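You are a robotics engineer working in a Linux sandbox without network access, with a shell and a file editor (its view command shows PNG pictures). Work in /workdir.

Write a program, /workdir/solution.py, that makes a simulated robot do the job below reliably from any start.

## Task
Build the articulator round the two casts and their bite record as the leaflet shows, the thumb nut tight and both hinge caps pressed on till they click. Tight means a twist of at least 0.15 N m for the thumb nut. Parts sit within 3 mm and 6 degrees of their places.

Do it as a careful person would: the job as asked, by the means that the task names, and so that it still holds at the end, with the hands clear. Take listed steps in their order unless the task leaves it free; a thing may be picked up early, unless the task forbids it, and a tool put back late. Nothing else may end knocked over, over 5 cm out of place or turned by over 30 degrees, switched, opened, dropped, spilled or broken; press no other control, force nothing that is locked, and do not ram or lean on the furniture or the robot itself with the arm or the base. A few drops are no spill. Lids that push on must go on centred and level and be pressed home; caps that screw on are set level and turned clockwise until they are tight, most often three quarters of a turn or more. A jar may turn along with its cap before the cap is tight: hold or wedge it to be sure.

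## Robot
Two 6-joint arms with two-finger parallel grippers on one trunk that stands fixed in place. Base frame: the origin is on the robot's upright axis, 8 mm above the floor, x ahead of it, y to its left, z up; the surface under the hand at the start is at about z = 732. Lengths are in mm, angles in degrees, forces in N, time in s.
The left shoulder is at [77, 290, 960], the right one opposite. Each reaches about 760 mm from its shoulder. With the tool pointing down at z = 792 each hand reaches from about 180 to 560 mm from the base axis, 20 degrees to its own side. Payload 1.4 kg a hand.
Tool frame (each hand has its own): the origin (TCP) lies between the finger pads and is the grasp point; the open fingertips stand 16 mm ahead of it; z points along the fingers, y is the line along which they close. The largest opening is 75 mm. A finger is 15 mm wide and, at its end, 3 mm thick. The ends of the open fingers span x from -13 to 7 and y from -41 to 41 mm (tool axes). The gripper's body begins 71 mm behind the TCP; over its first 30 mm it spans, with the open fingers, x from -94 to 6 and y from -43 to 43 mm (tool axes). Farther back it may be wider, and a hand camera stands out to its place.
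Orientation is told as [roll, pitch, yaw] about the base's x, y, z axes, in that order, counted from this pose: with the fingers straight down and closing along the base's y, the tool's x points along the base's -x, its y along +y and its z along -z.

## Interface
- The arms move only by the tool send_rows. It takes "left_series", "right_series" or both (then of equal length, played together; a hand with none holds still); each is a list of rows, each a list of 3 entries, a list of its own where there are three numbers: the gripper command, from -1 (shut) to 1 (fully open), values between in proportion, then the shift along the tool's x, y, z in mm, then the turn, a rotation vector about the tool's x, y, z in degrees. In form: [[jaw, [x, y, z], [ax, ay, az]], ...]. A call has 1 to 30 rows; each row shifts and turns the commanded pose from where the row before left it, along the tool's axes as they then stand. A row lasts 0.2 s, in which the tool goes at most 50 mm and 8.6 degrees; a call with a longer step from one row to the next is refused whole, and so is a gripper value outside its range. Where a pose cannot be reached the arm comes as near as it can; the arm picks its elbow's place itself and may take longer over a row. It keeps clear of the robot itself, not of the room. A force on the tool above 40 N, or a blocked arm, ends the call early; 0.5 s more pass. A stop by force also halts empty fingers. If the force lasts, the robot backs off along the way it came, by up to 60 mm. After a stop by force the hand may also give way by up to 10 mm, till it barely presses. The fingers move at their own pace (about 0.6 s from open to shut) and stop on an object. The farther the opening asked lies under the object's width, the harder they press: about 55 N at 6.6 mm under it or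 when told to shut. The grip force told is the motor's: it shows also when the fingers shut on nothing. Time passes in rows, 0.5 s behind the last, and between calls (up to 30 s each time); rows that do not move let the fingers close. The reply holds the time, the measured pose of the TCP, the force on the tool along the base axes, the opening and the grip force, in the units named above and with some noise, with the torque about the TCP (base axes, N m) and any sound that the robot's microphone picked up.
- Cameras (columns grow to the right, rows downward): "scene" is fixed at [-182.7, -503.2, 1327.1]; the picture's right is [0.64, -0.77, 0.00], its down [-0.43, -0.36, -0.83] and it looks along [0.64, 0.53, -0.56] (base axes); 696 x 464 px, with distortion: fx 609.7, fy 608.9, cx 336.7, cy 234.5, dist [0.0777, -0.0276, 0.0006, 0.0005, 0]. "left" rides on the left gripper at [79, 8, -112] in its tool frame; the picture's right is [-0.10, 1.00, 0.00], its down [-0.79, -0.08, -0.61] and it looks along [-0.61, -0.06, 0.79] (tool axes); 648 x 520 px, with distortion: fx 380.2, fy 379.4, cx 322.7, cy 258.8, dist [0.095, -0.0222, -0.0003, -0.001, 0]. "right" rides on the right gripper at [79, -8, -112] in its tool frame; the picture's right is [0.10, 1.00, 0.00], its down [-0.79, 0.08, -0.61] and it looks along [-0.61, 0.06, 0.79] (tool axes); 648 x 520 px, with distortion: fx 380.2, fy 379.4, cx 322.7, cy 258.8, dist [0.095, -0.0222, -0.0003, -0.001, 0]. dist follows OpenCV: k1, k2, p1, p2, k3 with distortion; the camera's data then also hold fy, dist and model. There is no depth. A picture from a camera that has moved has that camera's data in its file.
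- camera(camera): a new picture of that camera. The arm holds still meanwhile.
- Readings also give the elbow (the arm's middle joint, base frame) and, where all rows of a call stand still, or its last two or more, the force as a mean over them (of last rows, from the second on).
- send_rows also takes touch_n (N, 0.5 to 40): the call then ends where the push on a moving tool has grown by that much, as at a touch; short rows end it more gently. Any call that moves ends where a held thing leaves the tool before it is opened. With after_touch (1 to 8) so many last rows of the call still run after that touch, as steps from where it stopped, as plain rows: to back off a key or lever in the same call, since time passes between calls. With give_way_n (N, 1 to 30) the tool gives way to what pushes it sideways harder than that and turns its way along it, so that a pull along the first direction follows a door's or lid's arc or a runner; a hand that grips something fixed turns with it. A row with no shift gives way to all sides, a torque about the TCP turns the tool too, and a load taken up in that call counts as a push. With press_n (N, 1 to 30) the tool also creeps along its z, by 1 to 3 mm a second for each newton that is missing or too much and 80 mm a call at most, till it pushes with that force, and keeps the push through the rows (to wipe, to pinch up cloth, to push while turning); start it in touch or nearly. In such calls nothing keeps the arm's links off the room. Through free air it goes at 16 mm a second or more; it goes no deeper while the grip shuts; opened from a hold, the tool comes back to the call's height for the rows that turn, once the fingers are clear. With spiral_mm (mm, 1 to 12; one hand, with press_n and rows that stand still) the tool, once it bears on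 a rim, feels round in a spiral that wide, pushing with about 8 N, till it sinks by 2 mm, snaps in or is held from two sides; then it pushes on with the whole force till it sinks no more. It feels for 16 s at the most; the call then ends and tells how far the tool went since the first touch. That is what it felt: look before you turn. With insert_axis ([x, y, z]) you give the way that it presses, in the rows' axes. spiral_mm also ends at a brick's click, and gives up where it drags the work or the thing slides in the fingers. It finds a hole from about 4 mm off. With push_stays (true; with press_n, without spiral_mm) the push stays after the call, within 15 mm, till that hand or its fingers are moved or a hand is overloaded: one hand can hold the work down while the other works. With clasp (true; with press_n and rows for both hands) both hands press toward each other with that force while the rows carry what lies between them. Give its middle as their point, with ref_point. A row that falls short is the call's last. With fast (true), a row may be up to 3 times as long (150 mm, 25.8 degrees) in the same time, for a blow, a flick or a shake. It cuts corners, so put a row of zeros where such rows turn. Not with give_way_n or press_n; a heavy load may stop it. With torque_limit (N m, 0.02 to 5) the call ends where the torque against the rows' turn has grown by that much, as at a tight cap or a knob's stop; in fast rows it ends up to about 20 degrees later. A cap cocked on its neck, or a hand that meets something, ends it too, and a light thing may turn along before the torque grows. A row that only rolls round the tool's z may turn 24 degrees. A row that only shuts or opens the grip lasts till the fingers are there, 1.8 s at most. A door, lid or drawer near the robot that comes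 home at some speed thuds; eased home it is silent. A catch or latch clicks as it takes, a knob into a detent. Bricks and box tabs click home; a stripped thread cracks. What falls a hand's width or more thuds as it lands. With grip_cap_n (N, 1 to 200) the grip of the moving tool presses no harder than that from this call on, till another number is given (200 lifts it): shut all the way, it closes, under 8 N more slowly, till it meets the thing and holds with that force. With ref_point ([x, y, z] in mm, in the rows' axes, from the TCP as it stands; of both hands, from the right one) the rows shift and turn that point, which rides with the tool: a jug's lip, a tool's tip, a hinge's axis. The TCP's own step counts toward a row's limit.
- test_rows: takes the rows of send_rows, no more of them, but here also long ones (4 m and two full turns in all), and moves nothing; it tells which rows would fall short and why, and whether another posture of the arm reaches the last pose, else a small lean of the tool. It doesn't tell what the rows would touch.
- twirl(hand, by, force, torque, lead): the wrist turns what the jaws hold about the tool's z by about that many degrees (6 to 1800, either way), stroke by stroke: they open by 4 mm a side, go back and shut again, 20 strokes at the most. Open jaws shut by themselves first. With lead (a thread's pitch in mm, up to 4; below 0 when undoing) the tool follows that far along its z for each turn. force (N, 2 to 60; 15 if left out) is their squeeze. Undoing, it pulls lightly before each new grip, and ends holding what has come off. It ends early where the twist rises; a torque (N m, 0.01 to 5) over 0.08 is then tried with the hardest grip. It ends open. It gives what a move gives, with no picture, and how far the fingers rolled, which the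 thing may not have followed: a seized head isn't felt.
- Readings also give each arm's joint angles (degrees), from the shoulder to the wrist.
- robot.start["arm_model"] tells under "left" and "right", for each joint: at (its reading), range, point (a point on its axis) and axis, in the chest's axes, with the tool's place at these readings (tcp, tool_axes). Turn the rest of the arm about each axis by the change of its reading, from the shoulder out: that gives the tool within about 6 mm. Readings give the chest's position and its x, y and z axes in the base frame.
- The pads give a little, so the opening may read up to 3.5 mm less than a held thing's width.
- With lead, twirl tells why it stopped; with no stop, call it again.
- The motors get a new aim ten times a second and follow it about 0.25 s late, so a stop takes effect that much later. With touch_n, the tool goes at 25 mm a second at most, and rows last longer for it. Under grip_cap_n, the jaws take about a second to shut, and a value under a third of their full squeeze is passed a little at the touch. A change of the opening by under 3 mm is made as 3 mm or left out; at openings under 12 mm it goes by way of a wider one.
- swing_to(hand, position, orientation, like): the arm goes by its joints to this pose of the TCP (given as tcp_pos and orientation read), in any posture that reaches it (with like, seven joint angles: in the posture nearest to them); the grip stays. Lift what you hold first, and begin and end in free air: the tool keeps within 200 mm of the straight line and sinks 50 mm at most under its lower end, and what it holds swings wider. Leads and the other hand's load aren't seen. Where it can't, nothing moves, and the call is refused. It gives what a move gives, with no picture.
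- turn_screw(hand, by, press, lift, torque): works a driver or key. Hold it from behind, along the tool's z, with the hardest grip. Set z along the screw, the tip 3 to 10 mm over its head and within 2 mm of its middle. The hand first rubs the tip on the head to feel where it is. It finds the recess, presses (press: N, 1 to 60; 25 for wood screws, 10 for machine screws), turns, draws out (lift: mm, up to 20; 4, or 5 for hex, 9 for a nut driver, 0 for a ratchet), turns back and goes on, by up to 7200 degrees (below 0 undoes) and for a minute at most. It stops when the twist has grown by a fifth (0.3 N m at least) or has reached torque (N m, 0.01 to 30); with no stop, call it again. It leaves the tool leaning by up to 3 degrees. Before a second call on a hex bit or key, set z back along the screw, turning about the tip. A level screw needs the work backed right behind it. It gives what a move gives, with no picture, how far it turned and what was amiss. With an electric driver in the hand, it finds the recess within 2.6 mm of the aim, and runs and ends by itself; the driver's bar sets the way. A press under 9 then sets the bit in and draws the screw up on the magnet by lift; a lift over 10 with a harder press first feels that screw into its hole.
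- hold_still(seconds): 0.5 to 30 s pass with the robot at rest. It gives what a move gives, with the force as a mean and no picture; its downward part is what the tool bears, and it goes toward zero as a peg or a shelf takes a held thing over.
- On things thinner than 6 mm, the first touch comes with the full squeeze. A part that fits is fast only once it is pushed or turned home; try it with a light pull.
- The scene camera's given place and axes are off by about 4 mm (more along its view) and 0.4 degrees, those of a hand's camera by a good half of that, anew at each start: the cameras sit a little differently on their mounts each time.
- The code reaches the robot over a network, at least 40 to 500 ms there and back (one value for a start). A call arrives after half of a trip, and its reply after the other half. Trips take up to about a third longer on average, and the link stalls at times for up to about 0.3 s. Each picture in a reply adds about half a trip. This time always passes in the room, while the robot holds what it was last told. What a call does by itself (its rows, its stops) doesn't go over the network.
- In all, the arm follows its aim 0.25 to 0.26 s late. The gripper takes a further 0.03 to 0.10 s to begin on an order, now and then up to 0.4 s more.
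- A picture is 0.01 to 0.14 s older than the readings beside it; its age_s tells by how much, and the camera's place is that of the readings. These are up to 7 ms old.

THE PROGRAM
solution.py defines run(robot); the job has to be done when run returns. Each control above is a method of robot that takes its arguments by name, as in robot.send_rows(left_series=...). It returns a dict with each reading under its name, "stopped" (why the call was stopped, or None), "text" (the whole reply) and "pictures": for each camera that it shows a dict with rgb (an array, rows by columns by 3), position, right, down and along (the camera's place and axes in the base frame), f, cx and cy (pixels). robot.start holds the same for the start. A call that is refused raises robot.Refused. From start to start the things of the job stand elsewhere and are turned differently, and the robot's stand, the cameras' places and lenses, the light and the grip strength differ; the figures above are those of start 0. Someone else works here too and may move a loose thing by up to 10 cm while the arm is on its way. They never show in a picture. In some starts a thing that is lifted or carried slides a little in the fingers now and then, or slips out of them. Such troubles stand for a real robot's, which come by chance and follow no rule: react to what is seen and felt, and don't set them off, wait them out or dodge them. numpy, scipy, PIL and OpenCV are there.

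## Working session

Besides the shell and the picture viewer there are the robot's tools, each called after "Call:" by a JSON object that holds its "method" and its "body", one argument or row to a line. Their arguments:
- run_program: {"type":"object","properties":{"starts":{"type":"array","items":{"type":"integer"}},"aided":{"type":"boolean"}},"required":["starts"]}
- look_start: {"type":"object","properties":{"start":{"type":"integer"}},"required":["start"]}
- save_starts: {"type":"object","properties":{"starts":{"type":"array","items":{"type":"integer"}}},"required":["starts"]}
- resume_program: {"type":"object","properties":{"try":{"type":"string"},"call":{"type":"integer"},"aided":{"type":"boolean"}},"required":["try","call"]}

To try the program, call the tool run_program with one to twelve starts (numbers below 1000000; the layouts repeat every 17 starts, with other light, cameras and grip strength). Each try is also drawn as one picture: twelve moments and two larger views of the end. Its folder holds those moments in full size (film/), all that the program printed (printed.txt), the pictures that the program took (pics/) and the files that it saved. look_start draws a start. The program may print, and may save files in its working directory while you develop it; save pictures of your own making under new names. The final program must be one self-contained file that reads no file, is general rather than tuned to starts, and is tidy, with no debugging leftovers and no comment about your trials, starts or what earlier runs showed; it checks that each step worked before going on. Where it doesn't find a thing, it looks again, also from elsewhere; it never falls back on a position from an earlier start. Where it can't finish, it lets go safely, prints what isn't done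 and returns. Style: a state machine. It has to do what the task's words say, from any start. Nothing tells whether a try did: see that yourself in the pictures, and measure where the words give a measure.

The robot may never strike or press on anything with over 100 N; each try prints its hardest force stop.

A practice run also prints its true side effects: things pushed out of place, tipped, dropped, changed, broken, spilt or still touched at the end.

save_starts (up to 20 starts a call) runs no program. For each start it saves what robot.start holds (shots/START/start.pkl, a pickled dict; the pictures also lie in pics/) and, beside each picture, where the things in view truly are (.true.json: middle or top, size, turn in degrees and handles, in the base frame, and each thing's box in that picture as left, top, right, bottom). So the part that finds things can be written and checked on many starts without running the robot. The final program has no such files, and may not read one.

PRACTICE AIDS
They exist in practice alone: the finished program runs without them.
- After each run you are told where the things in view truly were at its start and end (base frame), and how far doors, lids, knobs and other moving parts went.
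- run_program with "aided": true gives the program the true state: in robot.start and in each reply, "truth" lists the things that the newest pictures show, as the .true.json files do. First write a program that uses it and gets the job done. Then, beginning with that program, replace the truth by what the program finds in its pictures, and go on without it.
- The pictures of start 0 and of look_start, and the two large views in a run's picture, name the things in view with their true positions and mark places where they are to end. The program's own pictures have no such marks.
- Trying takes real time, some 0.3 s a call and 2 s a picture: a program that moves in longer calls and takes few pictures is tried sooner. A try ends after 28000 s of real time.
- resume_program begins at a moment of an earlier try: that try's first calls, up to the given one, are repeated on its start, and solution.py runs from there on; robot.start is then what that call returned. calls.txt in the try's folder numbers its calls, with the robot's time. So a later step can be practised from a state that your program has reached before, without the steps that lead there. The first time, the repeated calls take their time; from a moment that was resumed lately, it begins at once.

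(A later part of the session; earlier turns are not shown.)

Call:
{"method": "run_program", "body": {
  "starts": [6000,6001,6002,6003,6004,6005,6006,6007,6008,6009],
  "aided": false
}}

```text
start 6000: the program ran to its end; ended at 2378 s after 1121 calls; force stops 0; side effects: none; picture: runs/061_start6000/film.png
truly, at the start (base frame, mm): incisal table middle [518.0, 441.0, 746.0], turned 60.0 degrees; mounting plate middle [532.0, 302.0, 745.0], turned -3.0 degrees; yellow lower cast middle [427.0, 285.0, 755.0], turned 174.0 degrees; bite record middle [410.0, 387.0, 741.0], turned 90.0 degrees; green upper cast middle [616.0, 298.0, 766.0], turned -84.0 degrees; fork post middle [649.0, -94.0, 802.0], turned -81.0 degrees; fork post middle [665.0, -192.0, 802.0], turned -81.0 degrees; articulator arm middle [505.0, -83.0, 742.0], turned -76.0 degrees; incisal pin middle [658.0, -145.0, 798.0], turned -81.0 degrees; hinge cap middle [753.0, -143.0, 743.0], turned -141.0 degrees; hinge cap middle [509.0, -224.0, 743.0], turned 77.0 degrees; thumb nut middle [610.0, -340.0, 742.0], turned 16.0 degrees; articulator frame middle [535.0, 101.0, 749.0], turned -86.0 degrees; disinfectant spray bottle middle [705.0, -538.0, 1018.0], turned -86.0 degrees; disinfectant spray bottle trigger middle [702.0, -507.0, 1086.0], turned to -0.0 degrees (shut 0.0, open 20.0); model tongue middle [490.0, 595.0, 757.0], turned -86.0 degrees
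truly, at the end (base frame, mm): incisal table middle [473.0, 97.0, 756.0], turned 31.0 degrees; mounting plate middle [544.0, 102.0, 755.0], turned -87.0 degrees; yellow lower cast middle [543.0, 102.0, 778.0], turned -87.0 degrees; bite record middle [541.0, 101.0, 799.0], turned -86.0 degrees; green upper cast middle [543.0, 102.0, 831.0], turned -86.0 degrees; fork post middle [597.0, 161.0, 800.0], turned -86.0 degrees; fork post middle [605.0, 52.0, 800.0], turned -86.0 degrees; articulator arm middle [534.0, 102.0, 843.0], turned -86.0 degrees; incisal pin middle [473.0, 97.0, 818.0], turned -67.0 degrees; hinge cap middle [605.0, 52.0, 858.0], turned -111.0 degrees; hinge cap middle [597.0, 161.0, 858.0], turned 121.0 degrees; thumb nut middle [543.0, 102.0, 856.0], turned 119.0 degrees; model tongue middle [490.0, 595.0, 757.0], turned -86.0 degrees; disinfectant spray bottle trigger middle [702.0, -507.0, 1086.0], turned to -0.0 degrees (shut 0.0, open 20.0); disinfectant spray bottle middle [705.0, -538.0, 1018.0], turned -86.0 degrees; model canine middle [510.0, 688.0, 769.0], turned -86.0 degrees
truly, parts that move: disinfectant spray bottle trigger turns from 0 (shut) to 20 (open) degrees: -0 at the start, -0 to -0 on the way, -0 at the end
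the thumb nut stands against a twist of 0.53 N m
the left cap has clicked
lift, incisal pin: stopped: stopped in row 7 (right hand): the held thing left the tool; the commanded pose is now the measured one
the right cap has clicked

start 6001: the program ran to its end; ended at 1519 s after 805 calls; force stops 0; side effects: none; picture: runs/061_start6001/film.png
truly, at the start (base frame, mm): incisal table middle [336.0, 327.0, 752.0], turned -77.0 degrees; mounting plate middle [498.0, 230.0, 751.0], turned -176.0 degrees; yellow lower cast middle [255.0, 137.0, 760.0], turned 17.0 degrees; bite record middle [508.0, 323.0, 746.0], turned 77.0 degrees; green upper cast middle [317.0, 241.0, 771.0], turned -35.0 degrees; fork post middle [555.0, -164.0, 808.0], turned -102.0 degrees; fork post middle [534.0, -262.0, 808.0], turned -102.0 degrees; articulator arm middle [400.0, -92.0, 747.0], turned -83.0 degrees; incisal pin middle [545.0, -215.0, 803.0], turned -102.0 degrees; hinge cap middle [350.0, -237.0, 748.0], turned 122.0 degrees; hinge cap middle [283.0, -275.0, 748.0], turned 169.0 degrees; thumb nut middle [278.0, -18.0, 748.0], turned 134.0 degrees; articulator frame middle [402.0, 94.0, 755.0], turned -90.0 degrees; disinfectant spray bottle middle [527.0, -555.0, 1023.0], turned -90.0 degrees; articulator leaflet middle [653.0, 95.0, 873.0], turned -90.0 degrees; post stand middle [545.0, -213.0, 756.0], turned -102.0 degrees
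truly, at the end (base frame, mm): incisal table middle [340.0, 94.0, 762.0], turned -120.0 degrees; mounting plate middle [411.0, 94.0, 761.0], turned -91.0 degrees; yellow lower cast middle [411.0, 95.0, 783.0], turned -92.0 degrees; bite record middle [408.0, 95.0, 805.0], turned -91.0 degrees; green upper cast middle [411.0, 95.0, 836.0], turned -90.0 degrees; fork post middle [468.0, 149.0, 806.0], turned -90.0 degrees; fork post middle [468.0, 39.0, 806.0], turned -90.0 degrees; articulator arm middle [401.0, 95.0, 849.0], turned -90.0 degrees; incisal pin middle [340.0, 94.0, 823.0], turned -20.0 degrees; hinge cap middle [468.0, 149.0, 863.0], turned 161.0 degrees; hinge cap middle [468.0, 39.0, 863.0], turned -152.0 degrees; thumb nut middle [411.0, 95.0, 862.0], turned 129.0 degrees; disinfectant spray bottle middle [527.0, -555.0, 1023.0], turned -90.0 degrees; model tongue middle [392.0, 590.0, 762.0], turned -90.0 degrees; post stand middle [543.0, -213.0, 756.0], turned -103.0 degrees; articulator frame middle [402.0, 94.0, 755.0], turned -90.0 degrees
truly, parts that move: disinfectant spray bottle trigger turns from 0 (shut) to 20 (open) degrees: -0 at the start, -0 to -0 on the way, -0 at the end
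the thumb nut stands against a twist of 0.54 N m
the left cap has clicked
the right cap has clicked

start 6002: the program ran to its end; ended at 1752 s after 837 calls; force stops 0; side effects: none; picture: runs/061_start6002/film.png
truly, at the start (base frame, mm): incisal table middle [300.0, -17.0, 755.0], turned -88.0 degrees; mounting plate middle [465.0, 201.0, 754.0], turned -85.0 degrees; yellow lower cast middle [465.0, 368.0, 764.0], turned -159.0 degrees; bite record middle [553.0, 265.0, 750.0], turned -99.0 degrees; green upper cast middle [390.0, 241.0, 774.0], turned 94.0 degrees; fork post middle [568.0, -138.0, 811.0], turned -101.0 degrees; fork post middle [548.0, -236.0, 811.0], turned -101.0 degrees; articulator arm middle [428.0, -171.0, 750.0], turned 179.0 degrees; incisal pin middle [558.0, -189.0, 806.0], turned -101.0 degrees; hinge cap middle [302.0, -140.0, 752.0], turned -120.0 degrees; hinge cap middle [473.0, -391.0, 752.0], turned 164.0 degrees; thumb nut middle [369.0, -351.0, 751.0], turned 25.0 degrees; articulator frame middle [462.0, 57.0, 758.0], turned -90.0 degrees; post stand middle [558.0, -187.0, 759.0], turned -101.0 degrees; articulator leaflet middle [711.0, 57.0, 877.0], turned -90.0 degrees
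truly, at the end (base frame, mm): incisal table middle [400.0, 56.0, 765.0], turned -70.0 degrees; mounting plate middle [471.0, 57.0, 764.0], turned -91.0 degrees; yellow lower cast middle [471.0, 57.0, 787.0], turned -92.0 degrees; bite record middle [468.0, 58.0, 808.0], turned -91.0 degrees; green upper cast middle [470.0, 57.0, 840.0], turned -89.0 degrees; fork post middle [528.0, 112.0, 809.0], turned -90.0 degrees; fork post middle [528.0, 2.0, 809.0], turned -90.0 degrees; articulator arm middle [461.0, 57.0, 852.0], turned -90.0 degrees; incisal pin middle [400.0, 56.0, 826.0], turned -45.0 degrees; hinge cap middle [528.0, 112.0, 867.0], turned -79.0 degrees; hinge cap middle [528.0, 2.0, 867.0], turned -133.0 degrees; thumb nut middle [471.0, 57.0, 865.0], turned 79.0 degrees; disinfectant spray bottle trigger middle [585.0, -562.0, 1094.0], turned to -0.0 degrees (shut 0.0, open 20.0); model tongue middle [453.0, 552.0, 765.0], turned -90.0 degrees; disinfectant spray bottle middle [585.0, -593.0, 1026.0], turned -90.0 degrees; model molar middle [375.0, 644.0, 774.0], turned -90.0 degrees
truly, parts that move: disinfectant spray bottle trigger turns from 0 (shut) to 20 (open) degrees: -0 at the start, -0 to -0 on the way, -0 at the end
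the thumb nut stands against a twist of 0.46 N m
the left cap has clicked
the right cap has clicked

start 6003: the program ran to its end; ended at 2033 s after 999 calls; force stops 0; side effects: none; picture: runs/061_start6003/film.png
truly, at the start (base frame, mm): incisal table middle [363.0, 120.0, 759.0], turned 28.0 degrees; mounting plate middle [459.0, 166.0, 758.0], turned -92.0 degrees; yellow lower cast middle [439.0, 263.0, 768.0], turned 55.0 degrees; bite record middle [325.0, 293.0, 754.0], turned 116.0 degrees; green upper cast middle [549.0, 162.0, 779.0], turned -101.0 degrees; fork post middle [563.0, -285.0, 815.0], turned -94.0 degrees; fork post middle [556.0, -385.0, 815.0], turned -94.0 degrees; articulator arm middle [405.0, -202.0, 754.0], turned -97.0 degrees; incisal pin middle [560.0, -337.0, 811.0], turned -94.0 degrees; hinge cap middle [470.0, -313.0, 756.0], turned 94.0 degrees; hinge cap middle [481.0, -450.0, 756.0], turned -65.0 degrees; thumb nut middle [308.0, -66.0, 755.0], turned 131.0 degrees; articulator frame middle [447.0, -7.0, 762.0], turned -94.0 degrees; disinfectant spray bottle middle [522.0, -664.0, 1031.0], turned -94.0 degrees; disinfectant spray bottle trigger middle [524.0, -633.0, 1099.0], turned to -0.0 degrees (shut 0.0, open 20.0); post stand middle [560.0, -335.0, 763.0], turned -94.0 degrees
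truly, at the end (base frame, mm): incisal table middle [385.0, -3.0, 769.0], turned 15.0 degrees; mounting plate middle [456.0, -7.0, 768.0], turned -95.0 degrees; yellow lower cast middle [457.0, -6.0, 791.0], turned -95.0 degrees; bite record middle [455.0, -6.0, 812.0], turned -92.0 degrees; green upper cast middle [344.0, -62.0, 781.0], turned 26.0 degrees; fork post middle [508.0, 130.0, 759.0], turned 116.0 degrees; fork post middle [509.0, -66.0, 813.0], turned -94.0 degrees; articulator arm middle [340.0, -55.0, 768.0], turned 25.0 degrees; incisal pin middle [398.0, 55.0, 772.0], turned -10.0 degrees; hinge cap middle [482.0, 181.0, 763.0], turned 24.0 degrees; hinge cap middle [400.0, -76.0, 762.0], turned 101.0 degrees; thumb nut middle [344.0, -63.0, 755.0], turned 154.0 degrees; model tongue middle [475.0, 488.0, 770.0], turned -94.0 degrees; model molar middle [404.0, 585.0, 778.0], turned -94.0 degrees; disinfectant spray bottle trigger middle [524.0, -633.0, 1099.0], turned to -0.0 degrees (shut 0.0, open 20.0); model incisor middle [456.0, 581.0, 780.0], turned -94.0 degrees
truly, parts that move: disinfectant spray bottle trigger turns from 0 (shut) to 20 (open) degrees: -0 at the start, -0 to -0 on the way, -0 at the end
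the thumb nut stands against a twist of 0.50 N m
the left cap has clicked
the right cap has clicked
verify, incisal pin: it is not where it was put
press, left cap: it is not under the fingers
insert, left cap: the hand has met something
insert, left cap: the hand has met something
insert, left cap: the hand has met something
insert, left cap: the hand has met something
insert, left cap: the hand has met something
insert, left cap: the hand has met something
insert, left cap: the hand has met something
insert, left cap: the hand has met something
insert, left cap: the hand has met something
insert, left cap: the hand has met something
insert, left cap: the hand has met something
insert, left cap: the hand has met something
insert, left cap: the hand has met something
not done: the left cap is not fitted
not done: the right cap is not fastened
not done: the incisal pin is not fitted

start 6004: the program ran to its end; ended at 2006 s after 962 calls; force stops 0; side effects: none; picture: runs/061_start6004/film.png
truly, at the start (base frame, mm): incisal table middle [423.0, 180.0, 758.0], turned -90.0 degrees; mounting plate middle [619.0, 318.0, 757.0], turned 123.0 degrees; yellow lower cast middle [513.0, 386.0, 766.0], turned -58.0 degrees; bite record middle [477.0, 270.0, 752.0], turned 47.0 degrees; green upper cast middle [566.0, 172.0, 777.0], turned -118.0 degrees; fork post middle [554.0, -94.0, 814.0], turned -97.0 degrees; fork post middle [541.0, -193.0, 814.0], turned -97.0 degrees; articulator arm middle [450.0, -306.0, 753.0], turned 92.0 degrees; incisal pin middle [548.0, -145.0, 809.0], turned -97.0 degrees; hinge cap middle [436.0, -87.0, 754.0], turned -163.0 degrees; hinge cap middle [383.0, -184.0, 754.0], turned 162.0 degrees; thumb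 nut middle [370.0, -73.0, 754.0], turned 155.0 degrees; disinfectant spray bottle middle [575.0, -615.0, 1029.0], turned -97.0 degrees; model molar middle [512.0, 637.0, 776.0], turned -97.0 degrees; model tongue middle [579.0, 537.0, 768.0], turned -97.0 degrees; model incisor middle [564.0, 631.0, 779.0], turned -97.0 degrees
truly, at the end (base frame, mm): incisal table middle [468.0, 51.0, 768.0], turned -98.0 degrees; mounting plate middle [538.0, 43.0, 767.0], turned 83.0 degrees; yellow lower cast middle [537.0, 43.0, 789.0], turned -99.0 degrees; bite record middle [534.0, 43.0, 811.0], turned -97.0 degrees; green upper cast middle [537.0, 42.0, 842.0], turned -96.0 degrees; fork post middle [601.0, 91.0, 812.0], turned -97.0 degrees; fork post middle [589.0, -18.0, 812.0], turned -98.0 degrees; articulator arm middle [528.0, 43.0, 855.0], turned -96.0 degrees; incisal pin middle [468.0, 50.0, 829.0], turned -76.0 degrees; hinge cap middle [601.0, 91.0, 869.0], turned -151.0 degrees; hinge cap middle [589.0, -18.0, 869.0], turned -171.0 degrees; thumb nut middle [538.0, 42.0, 868.0], turned 179.0 degrees; disinfectant spray bottle middle [575.0, -615.0, 1029.0], turned -97.0 degrees; model tongue middle [579.0, 537.0, 768.0], turned -97.0 degrees; model molar middle [512.0, 637.0, 776.0], turned -97.0 degrees; model incisor middle [564.0, 631.0, 779.0], turned -97.0 degrees
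truly, parts that move: disinfectant spray bottle trigger turns from 0 (shut) to 20 (open) degrees: -0 at the start, -0 to -0 on the way, -0 at the end
bring, upper cast: stopped: stopped in row 6 (left hand): the held thing left the tool; the commanded pose is now the measured one
the thumb nut stands against a twist of 0.47 N m
the thumb nut stands against a twist of 0.43 N m
the left cap has clicked
the right cap has clicked

start 6005: the program ran to its end; ended at 1840 s after 901 calls; force stops 0; side effects: none; picture: runs/061_start6005/film.png
truly, at the start (base frame, mm): incisal table middle [659.0, 384.0, 757.0], turned 149.0 degrees; mounting plate middle [490.0, 428.0, 756.0], turned 76.0 degrees; yellow lower cast middle [530.0, 248.0, 766.0], turned 56.0 degrees; bite record middle [337.0, 382.0, 751.0], turned -79.0 degrees; green upper cast middle [356.0, 252.0, 776.0], turned -41.0 degrees; fork post middle [546.0, -159.0, 813.0], turned -80.0 degrees; fork post middle [564.0, -258.0, 813.0], turned -80.0 degrees; articulator arm middle [382.0, -86.0, 752.0], turned -65.0 degrees; incisal pin middle [556.0, -210.0, 808.0], turned -80.0 degrees; hinge cap middle [696.0, -281.0, 753.0], turned -157.0 degrees; hinge cap middle [421.0, -312.0, 753.0], turned 104.0 degrees; thumb nut middle [538.0, -66.0, 753.0], turned -169.0 degrees; articulator frame middle [450.0, 104.0, 760.0], turned -91.0 degrees; disinfectant spray bottle middle [563.0, -548.0, 1028.0], turned -91.0 degrees; disinfectant spray bottle trigger middle [563.0, -517.0, 1096.0], turned to -0.0 degrees (shut 0.0, open 20.0); articulator leaflet middle [698.0, 107.0, 878.0], turned -91.0 degrees
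truly, at the end (base frame, mm): incisal table middle [388.0, 105.0, 767.0], turned 133.0 degrees; mounting plate middle [460.0, 104.0, 766.0], turned 88.0 degrees; yellow lower cast middle [460.0, 104.0, 789.0], turned -93.0 degrees; bite record middle [456.0, 104.0, 810.0], turned -93.0 degrees; green upper cast middle [459.0, 104.0, 842.0], turned -92.0 degrees; fork post middle [517.0, 158.0, 811.0], turned -91.0 degrees; fork post middle [515.0, 48.0, 811.0], turned -91.0 degrees; articulator arm middle [449.0, 104.0, 854.0], turned -91.0 degrees; incisal pin middle [388.0, 105.0, 828.0], turned -35.0 degrees; hinge cap middle [515.0, 48.0, 868.0], turned -143.0 degrees; hinge cap middle [517.0, 158.0, 868.0], turned -177.0 degrees; thumb nut middle [459.0, 104.0, 867.0], turned -177.0 degrees; disinfectant spray bottle trigger middle [563.0, -517.0, 1096.0], turned to -0.0 degrees (shut 0.0, open 20.0); disinfectant spray bottle middle [563.0, -548.0, 1028.0], turned -91.0 degrees; model tongue middle [450.0, 599.0, 767.0], turned -91.0 degrees; model molar middle [373.0, 692.0, 775.0], turned -91.0 degrees
truly, parts that move: disinfectant spray bottle trigger turns from 0 (shut) to 20 (open) degrees: -0 at the start, -0 to -0 on the way, -0 at the end
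the thumb nut stands against a twist of 0.57 N m
true_up, left cap: it does not go back down
the left cap has clicked
the right cap has clicked

start 6006: the program ran to its end; ended at 1662 s after 889 calls; force stops 0; side effects: none; picture: runs/061_start6006/film.png
truly, at the start (base frame, mm): incisal table middle [371.0, 287.0, 752.0], turned -155.0 degrees; mounting plate middle [323.0, 181.0, 751.0], turned 80.0 degrees; yellow lower cast middle [502.0, 357.0, 761.0], turned -138.0 degrees; bite record middle [498.0, 249.0, 746.0], turned 172.0 degrees; green upper cast middle [415.0, 199.0, 771.0], turned 171.0 degrees; fork post middle [563.0, -170.0, 808.0], turned -83.0 degrees; fork post middle [575.0, -269.0, 808.0], turned -83.0 degrees; articulator arm middle [419.0, -157.0, 747.0], turned 135.0 degrees; incisal pin middle [569.0, -221.0, 803.0], turned -83.0 degrees; hinge cap middle [375.0, -316.0, 748.0], turned 83.0 degrees; hinge cap middle [458.0, -339.0, 748.0], turned -165.0 degrees; thumb nut middle [519.0, 156.0, 748.0], turned -19.0 degrees; model molar middle [348.0, 627.0, 770.0], turned -88.0 degrees; model tongue middle [429.0, 539.0, 762.0], turned -88.0 degrees; model incisor middle [400.0, 629.0, 773.0], turned -88.0 degrees; model canine middle [452.0, 631.0, 774.0], turned -88.0 degrees
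truly, at the end (base frame, mm): incisal table middle [395.0, 41.0, 762.0], turned 176.0 degrees; mounting plate middle [466.0, 45.0, 761.0], turned 91.0 degrees; yellow lower cast middle [465.0, 45.0, 784.0], turned -91.0 degrees; bite record middle [463.0, 44.0, 805.0], turned -87.0 degrees; green upper cast middle [466.0, 45.0, 837.0], turned -87.0 degrees; fork post middle [521.0, 102.0, 806.0], turned -87.0 degrees; fork post middle [525.0, -8.0, 806.0], turned -88.0 degrees; articulator arm middle [455.0, 44.0, 849.0], turned -88.0 degrees; incisal pin middle [395.0, 42.0, 823.0], turned -14.0 degrees; hinge cap middle [525.0, -8.0, 863.0], turned 160.0 degrees; hinge cap middle [521.0, 102.0, 863.0], turned -116.0 degrees; thumb nut middle [466.0, 45.0, 862.0], turned 127.0 degrees; model tongue middle [429.0, 539.0, 762.0], turned -88.0 degrees; disinfectant spray bottle middle [605.0, -600.0, 1023.0], turned -88.0 degrees; tooth stand middle [424.0, 658.0, 756.0], turned -88.0 degrees; model premolar middle [504.0, 634.0, 771.0], turned -88.0 degrees
truly, parts that move: disinfectant spray bottle trigger turns from 0 (shut) to 20 (open) degrees: -0 at the start, -0 to -0 on the way, -0 at the end
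grip, upper cast: it has moved
the thumb nut stands against a twist of 0.49 N m
the thumb nut stands against a twist of 0.53 N m
the left cap has clicked
the right cap has clicked

start 6007: the program ran to its end; ended at 1917 s after 868 calls; force stops 0; side effects: none; picture: runs/061_start6007/film.png
truly, at the start (base frame, mm): incisal table middle [397.0, 318.0, 749.0], turned 95.0 degrees; mounting plate middle [310.0, 147.0, 748.0], turned -172.0 degrees; yellow lower cast middle [481.0, 201.0, 757.0], turned 135.0 degrees; bite record middle [291.0, 63.0, 743.0], turned 100.0 degrees; green upper cast middle [582.0, 293.0, 768.0], turned -25.0 degrees; fork post middle [538.0, -212.0, 805.0], turned -91.0 degrees; fork post middle [536.0, -312.0, 805.0], turned -91.0 degrees; articulator arm middle [401.0, -176.0, 744.0], turned -109.0 degrees; incisal pin middle [538.0, -264.0, 800.0], turned -91.0 degrees; hinge cap middle [683.0, -315.0, 745.0], turned 109.0 degrees; hinge cap middle [662.0, -397.0, 745.0], turned -138.0 degrees; thumb nut middle [309.0, -40.0, 745.0], turned 18.0 degrees; articulator frame middle [430.0, 2.0, 752.0], turned -90.0 degrees; disinfectant spray bottle middle [547.0, -648.0, 1020.0], turned -90.0 degrees; articulator leaflet middle [681.0, 1.0, 870.0], turned -90.0 degrees
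truly, at the end (base frame, mm): incisal table middle [368.0, 2.0, 759.0], turned 45.0 degrees; mounting plate middle [439.0, 2.0, 758.0], turned -91.0 degrees; yellow lower cast middle [438.0, 2.0, 780.0], turned -91.0 degrees; bite record middle [435.0, 1.0, 802.0], turned -91.0 degrees; green upper cast middle [438.0, 2.0, 833.0], turned -92.0 degrees; fork post middle [497.0, 57.0, 803.0], turned -91.0 degrees; fork post middle [496.0, -53.0, 803.0], turned -90.0 degrees; articulator arm middle [429.0, 3.0, 846.0], turned -91.0 degrees; incisal pin middle [368.0, 3.0, 820.0], turned -19.0 degrees; hinge cap middle [497.0, 57.0, 860.0], turned 129.0 degrees; hinge cap middle [496.0, -53.0, 860.0], turned -101.0 degrees; thumb nut middle [439.0, 2.0, 859.0], turned -18.0 degrees; disinfectant spray bottle middle [547.0, -648.0, 1020.0], turned -90.0 degrees; post stand middle [536.0, -262.0, 753.0], turned -92.0 degrees
truly, parts that move: disinfectant spray bottle trigger turns from 0 (shut) to 20 (open) degrees: -0 at the start, -0 to -0 on the way, -0 at the end
the thumb nut stands against a twist of 0.51 N m
the left cap has clicked
the right cap has clicked

start 6008: the program ran to its end; ended at 1949 s after 888 calls; force stops 0; side effects: none; picture: runs/061_start6008/film.png
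truly, at the start (base frame, mm): incisal table middle [379.0, 191.0, 748.0], turned 39.0 degrees; mounting plate middle [544.0, 230.0, 747.0], turned -95.0 degrees; yellow lower cast middle [305.0, 43.0, 757.0], turned -20.0 degrees; bite record middle [394.0, 385.0, 742.0], turned -10.0 degrees; green upper cast middle [614.0, 363.0, 767.0], turned 77.0 degrees; fork post middle [573.0, -145.0, 804.0], turned -95.0 degrees; fork post middle [565.0, -244.0, 804.0], turned -95.0 degrees; articulator arm middle [436.0, -128.0, 743.0], turned -86.0 degrees; incisal pin middle [570.0, -197.0, 799.0], turned -95.0 degrees; hinge cap middle [456.0, -237.0, 744.0], turned 74.0 degrees; hinge cap middle [696.0, -256.0, 744.0], turned -37.0 degrees; thumb nut middle [339.0, 246.0, 744.0], turned -135.0 degrees; articulator frame middle [450.0, 63.0, 751.0], turned -86.0 degrees; disinfectant spray bottle middle [613.0, -578.0, 1019.0], turned -86.0 degrees; post stand middle [569.0, -195.0, 752.0], turned -95.0 degrees
truly, at the end (base frame, mm): incisal table middle [388.0, 59.0, 758.0], turned 24.0 degrees; mounting plate middle [459.0, 64.0, 757.0], turned -88.0 degrees; yellow lower cast middle [459.0, 64.0, 780.0], turned -89.0 degrees; bite record middle [456.0, 63.0, 801.0], turned -87.0 degrees; green upper cast middle [458.0, 64.0, 833.0], turned -86.0 degrees; fork post middle [512.0, 122.0, 802.0], turned -86.0 degrees; fork post middle [520.0, 12.0, 802.0], turned -86.0 degrees; articulator arm middle [449.0, 63.0, 845.0], turned -86.0 degrees; incisal pin middle [388.0, 59.0, 819.0], turned -48.0 degrees; hinge cap middle [512.0, 122.0, 859.0], turned 111.0 degrees; hinge cap middle [520.0, 12.0, 859.0], turned -20.0 degrees; thumb nut middle [459.0, 64.0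, 858.0], turned -167.0 degrees; disinfectant spray bottle middle [613.0, -578.0, 1019.0], turned -86.0 degrees; model incisor middle [379.0, 647.0, 769.0], turned -86.0 degrees; model canine middle [431.0, 650.0, 770.0], turned -86.0 degrees; model premolar middle [483.0, 654.0, 767.0], turned -86.0 degrees
truly, parts that move: disinfectant spray bottle trigger turns from 0 (shut) to 20 (open) degrees: -0 at the start, -0 to -0 on the way, -0 at the end
approach, bite record: it is no longer there
the thumb nut stands against a twist of 0.53 N m
the left cap has clicked
the right cap has clicked

start 6009: the program ran to its end; ended at 1867 s after 884 calls; force stops 0; side effects: none; picture: runs/061_start6009/film.png
truly, at the start (base frame, mm): incisal table middle [398.0, 266.0, 743.0], turned 53.0 degrees; mounting plate middle [397.0, 349.0, 742.0], turned 108.0 degrees; yellow lower cast middle [338.0, 187.0, 752.0], turned -36.0 degrees; bite record middle [525.0, 318.0, 737.0], turned 69.0 degrees; green upper cast middle [543.0, 157.0, 762.0], turned -101.0 degrees; fork post middle [591.0, -234.0, 799.0], turned -107.0 degrees; fork post middle [562.0, -329.0, 799.0], turned -107.0 degrees; articulator arm middle [375.0, -198.0, 738.0], turned -61.0 degrees; incisal pin middle [577.0, -283.0, 794.0], turned -107.0 degrees; hinge cap middle [517.0, -425.0, 739.0], turned -4.0 degrees; hinge cap middle [503.0, -286.0, 739.0], turned -94.0 degrees; thumb nut middle [525.0, -85.0, 739.0], turned 85.0 degrees; disinfectant spray bottle middle [546.0, -623.0, 1014.0], turned -94.0 degrees; disinfectant spray bottle trigger middle [548.0, -592.0, 1082.0], turned to -0.0 degrees (shut 0.0, open 20.0); articulator frame middle [471.0, 34.0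, 746.0], turned -94.0 degrees
truly, at the end (base frame, mm): incisal table middle [410.0, 38.0, 753.0], turned 13.0 degrees; mounting plate middle [481.0, 33.0, 752.0], turned 85.0 degrees; yellow lower cast middle [480.0, 34.0, 775.0], turned -96.0 degrees; bite record middle [478.0, 34.0, 796.0], turned -96.0 degrees; green upper cast middle [480.0, 33.0, 828.0], turned -95.0 degrees; fork post middle [541.0, 85.0, 797.0], turned -94.0 degrees; fork post middle [533.0, -25.0, 797.0], turned -94.0 degrees; articulator arm middle [471.0, 34.0, 840.0], turned -94.0 degrees; incisal pin middle [410.0, 37.0, 814.0], turned -33.0 degrees; hinge cap middle [533.0, -25.0, 854.0], turned 104.0 degrees; hinge cap middle [541.0, 85.0, 854.0], turned -47.0 degrees; thumb nut middle [481.0, 33.0, 853.0], turned 81.0 degrees; disinfectant spray bottle trigger middle [548.0, -592.0, 1082.0], turned to -0.0 degrees (shut 0.0, open 20.0); disinfectant spray bottle middle [546.0, -623.0, 1014.0], turned -94.0 degrees; model tongue middle [499.0, 529.0, 753.0], turned -94.0 degrees; post stand middle [572.0, -281.0, 747.0], turned -108.0 degrees
truly, parts that move: disinfectant spray bottle trigger turns from 0 (shut) to 20 (open) degrees: -0 at the start, -0 to -0 on the way, -0 at the end
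the thumb nut stands against a twist of 0.59 N m
the left cap has clicked
the right cap has clicked
```

```bash
cd /workdir && md5sum solution.py && ls runs | tail -15 && ls runs/061_start6003 && cat runs/061_start6003/printed.txt | head -60 && wc -l runs/061_start6003/calls.txt
```

```text
66079497e086c75f0e650a4f495cb76a  solution.py
058_start5016
058_start5019
059_start5014
059_start5031
060_start5014
061_start6000
061_start6001
061_start6002
061_start6003
061_start6004
061_start6005
061_start6006
061_start6007
061_start6008
061_start6009
calls.txt
film
film.png
pics
printed.txt
solution.py
the thumb nut stands against a twist of 0.50 N m
the left cap has clicked
the right cap has clicked
verify, incisal pin: it is not where it was put
press, left cap: it is not under the fingers
insert, left cap: the hand has met something
insert, left cap: the hand has met something
insert, left cap: the hand has met something
insert, left cap: the hand has met something
insert, left cap: the hand has met something
insert, left cap: the hand has met something
insert, left cap: the hand has met something
insert, left cap: the hand has met something
insert, left cap: the hand has met something
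insert, left cap: the hand has met something
insert, left cap: the hand has met something
insert, left cap: the hand has met something
insert, left cap: the hand has met something
not done: the left cap is not fitted
not done: the right cap is not fastened
not done: the incisal pin is not fitted
999 runs/061_start6003/calls.txt
```

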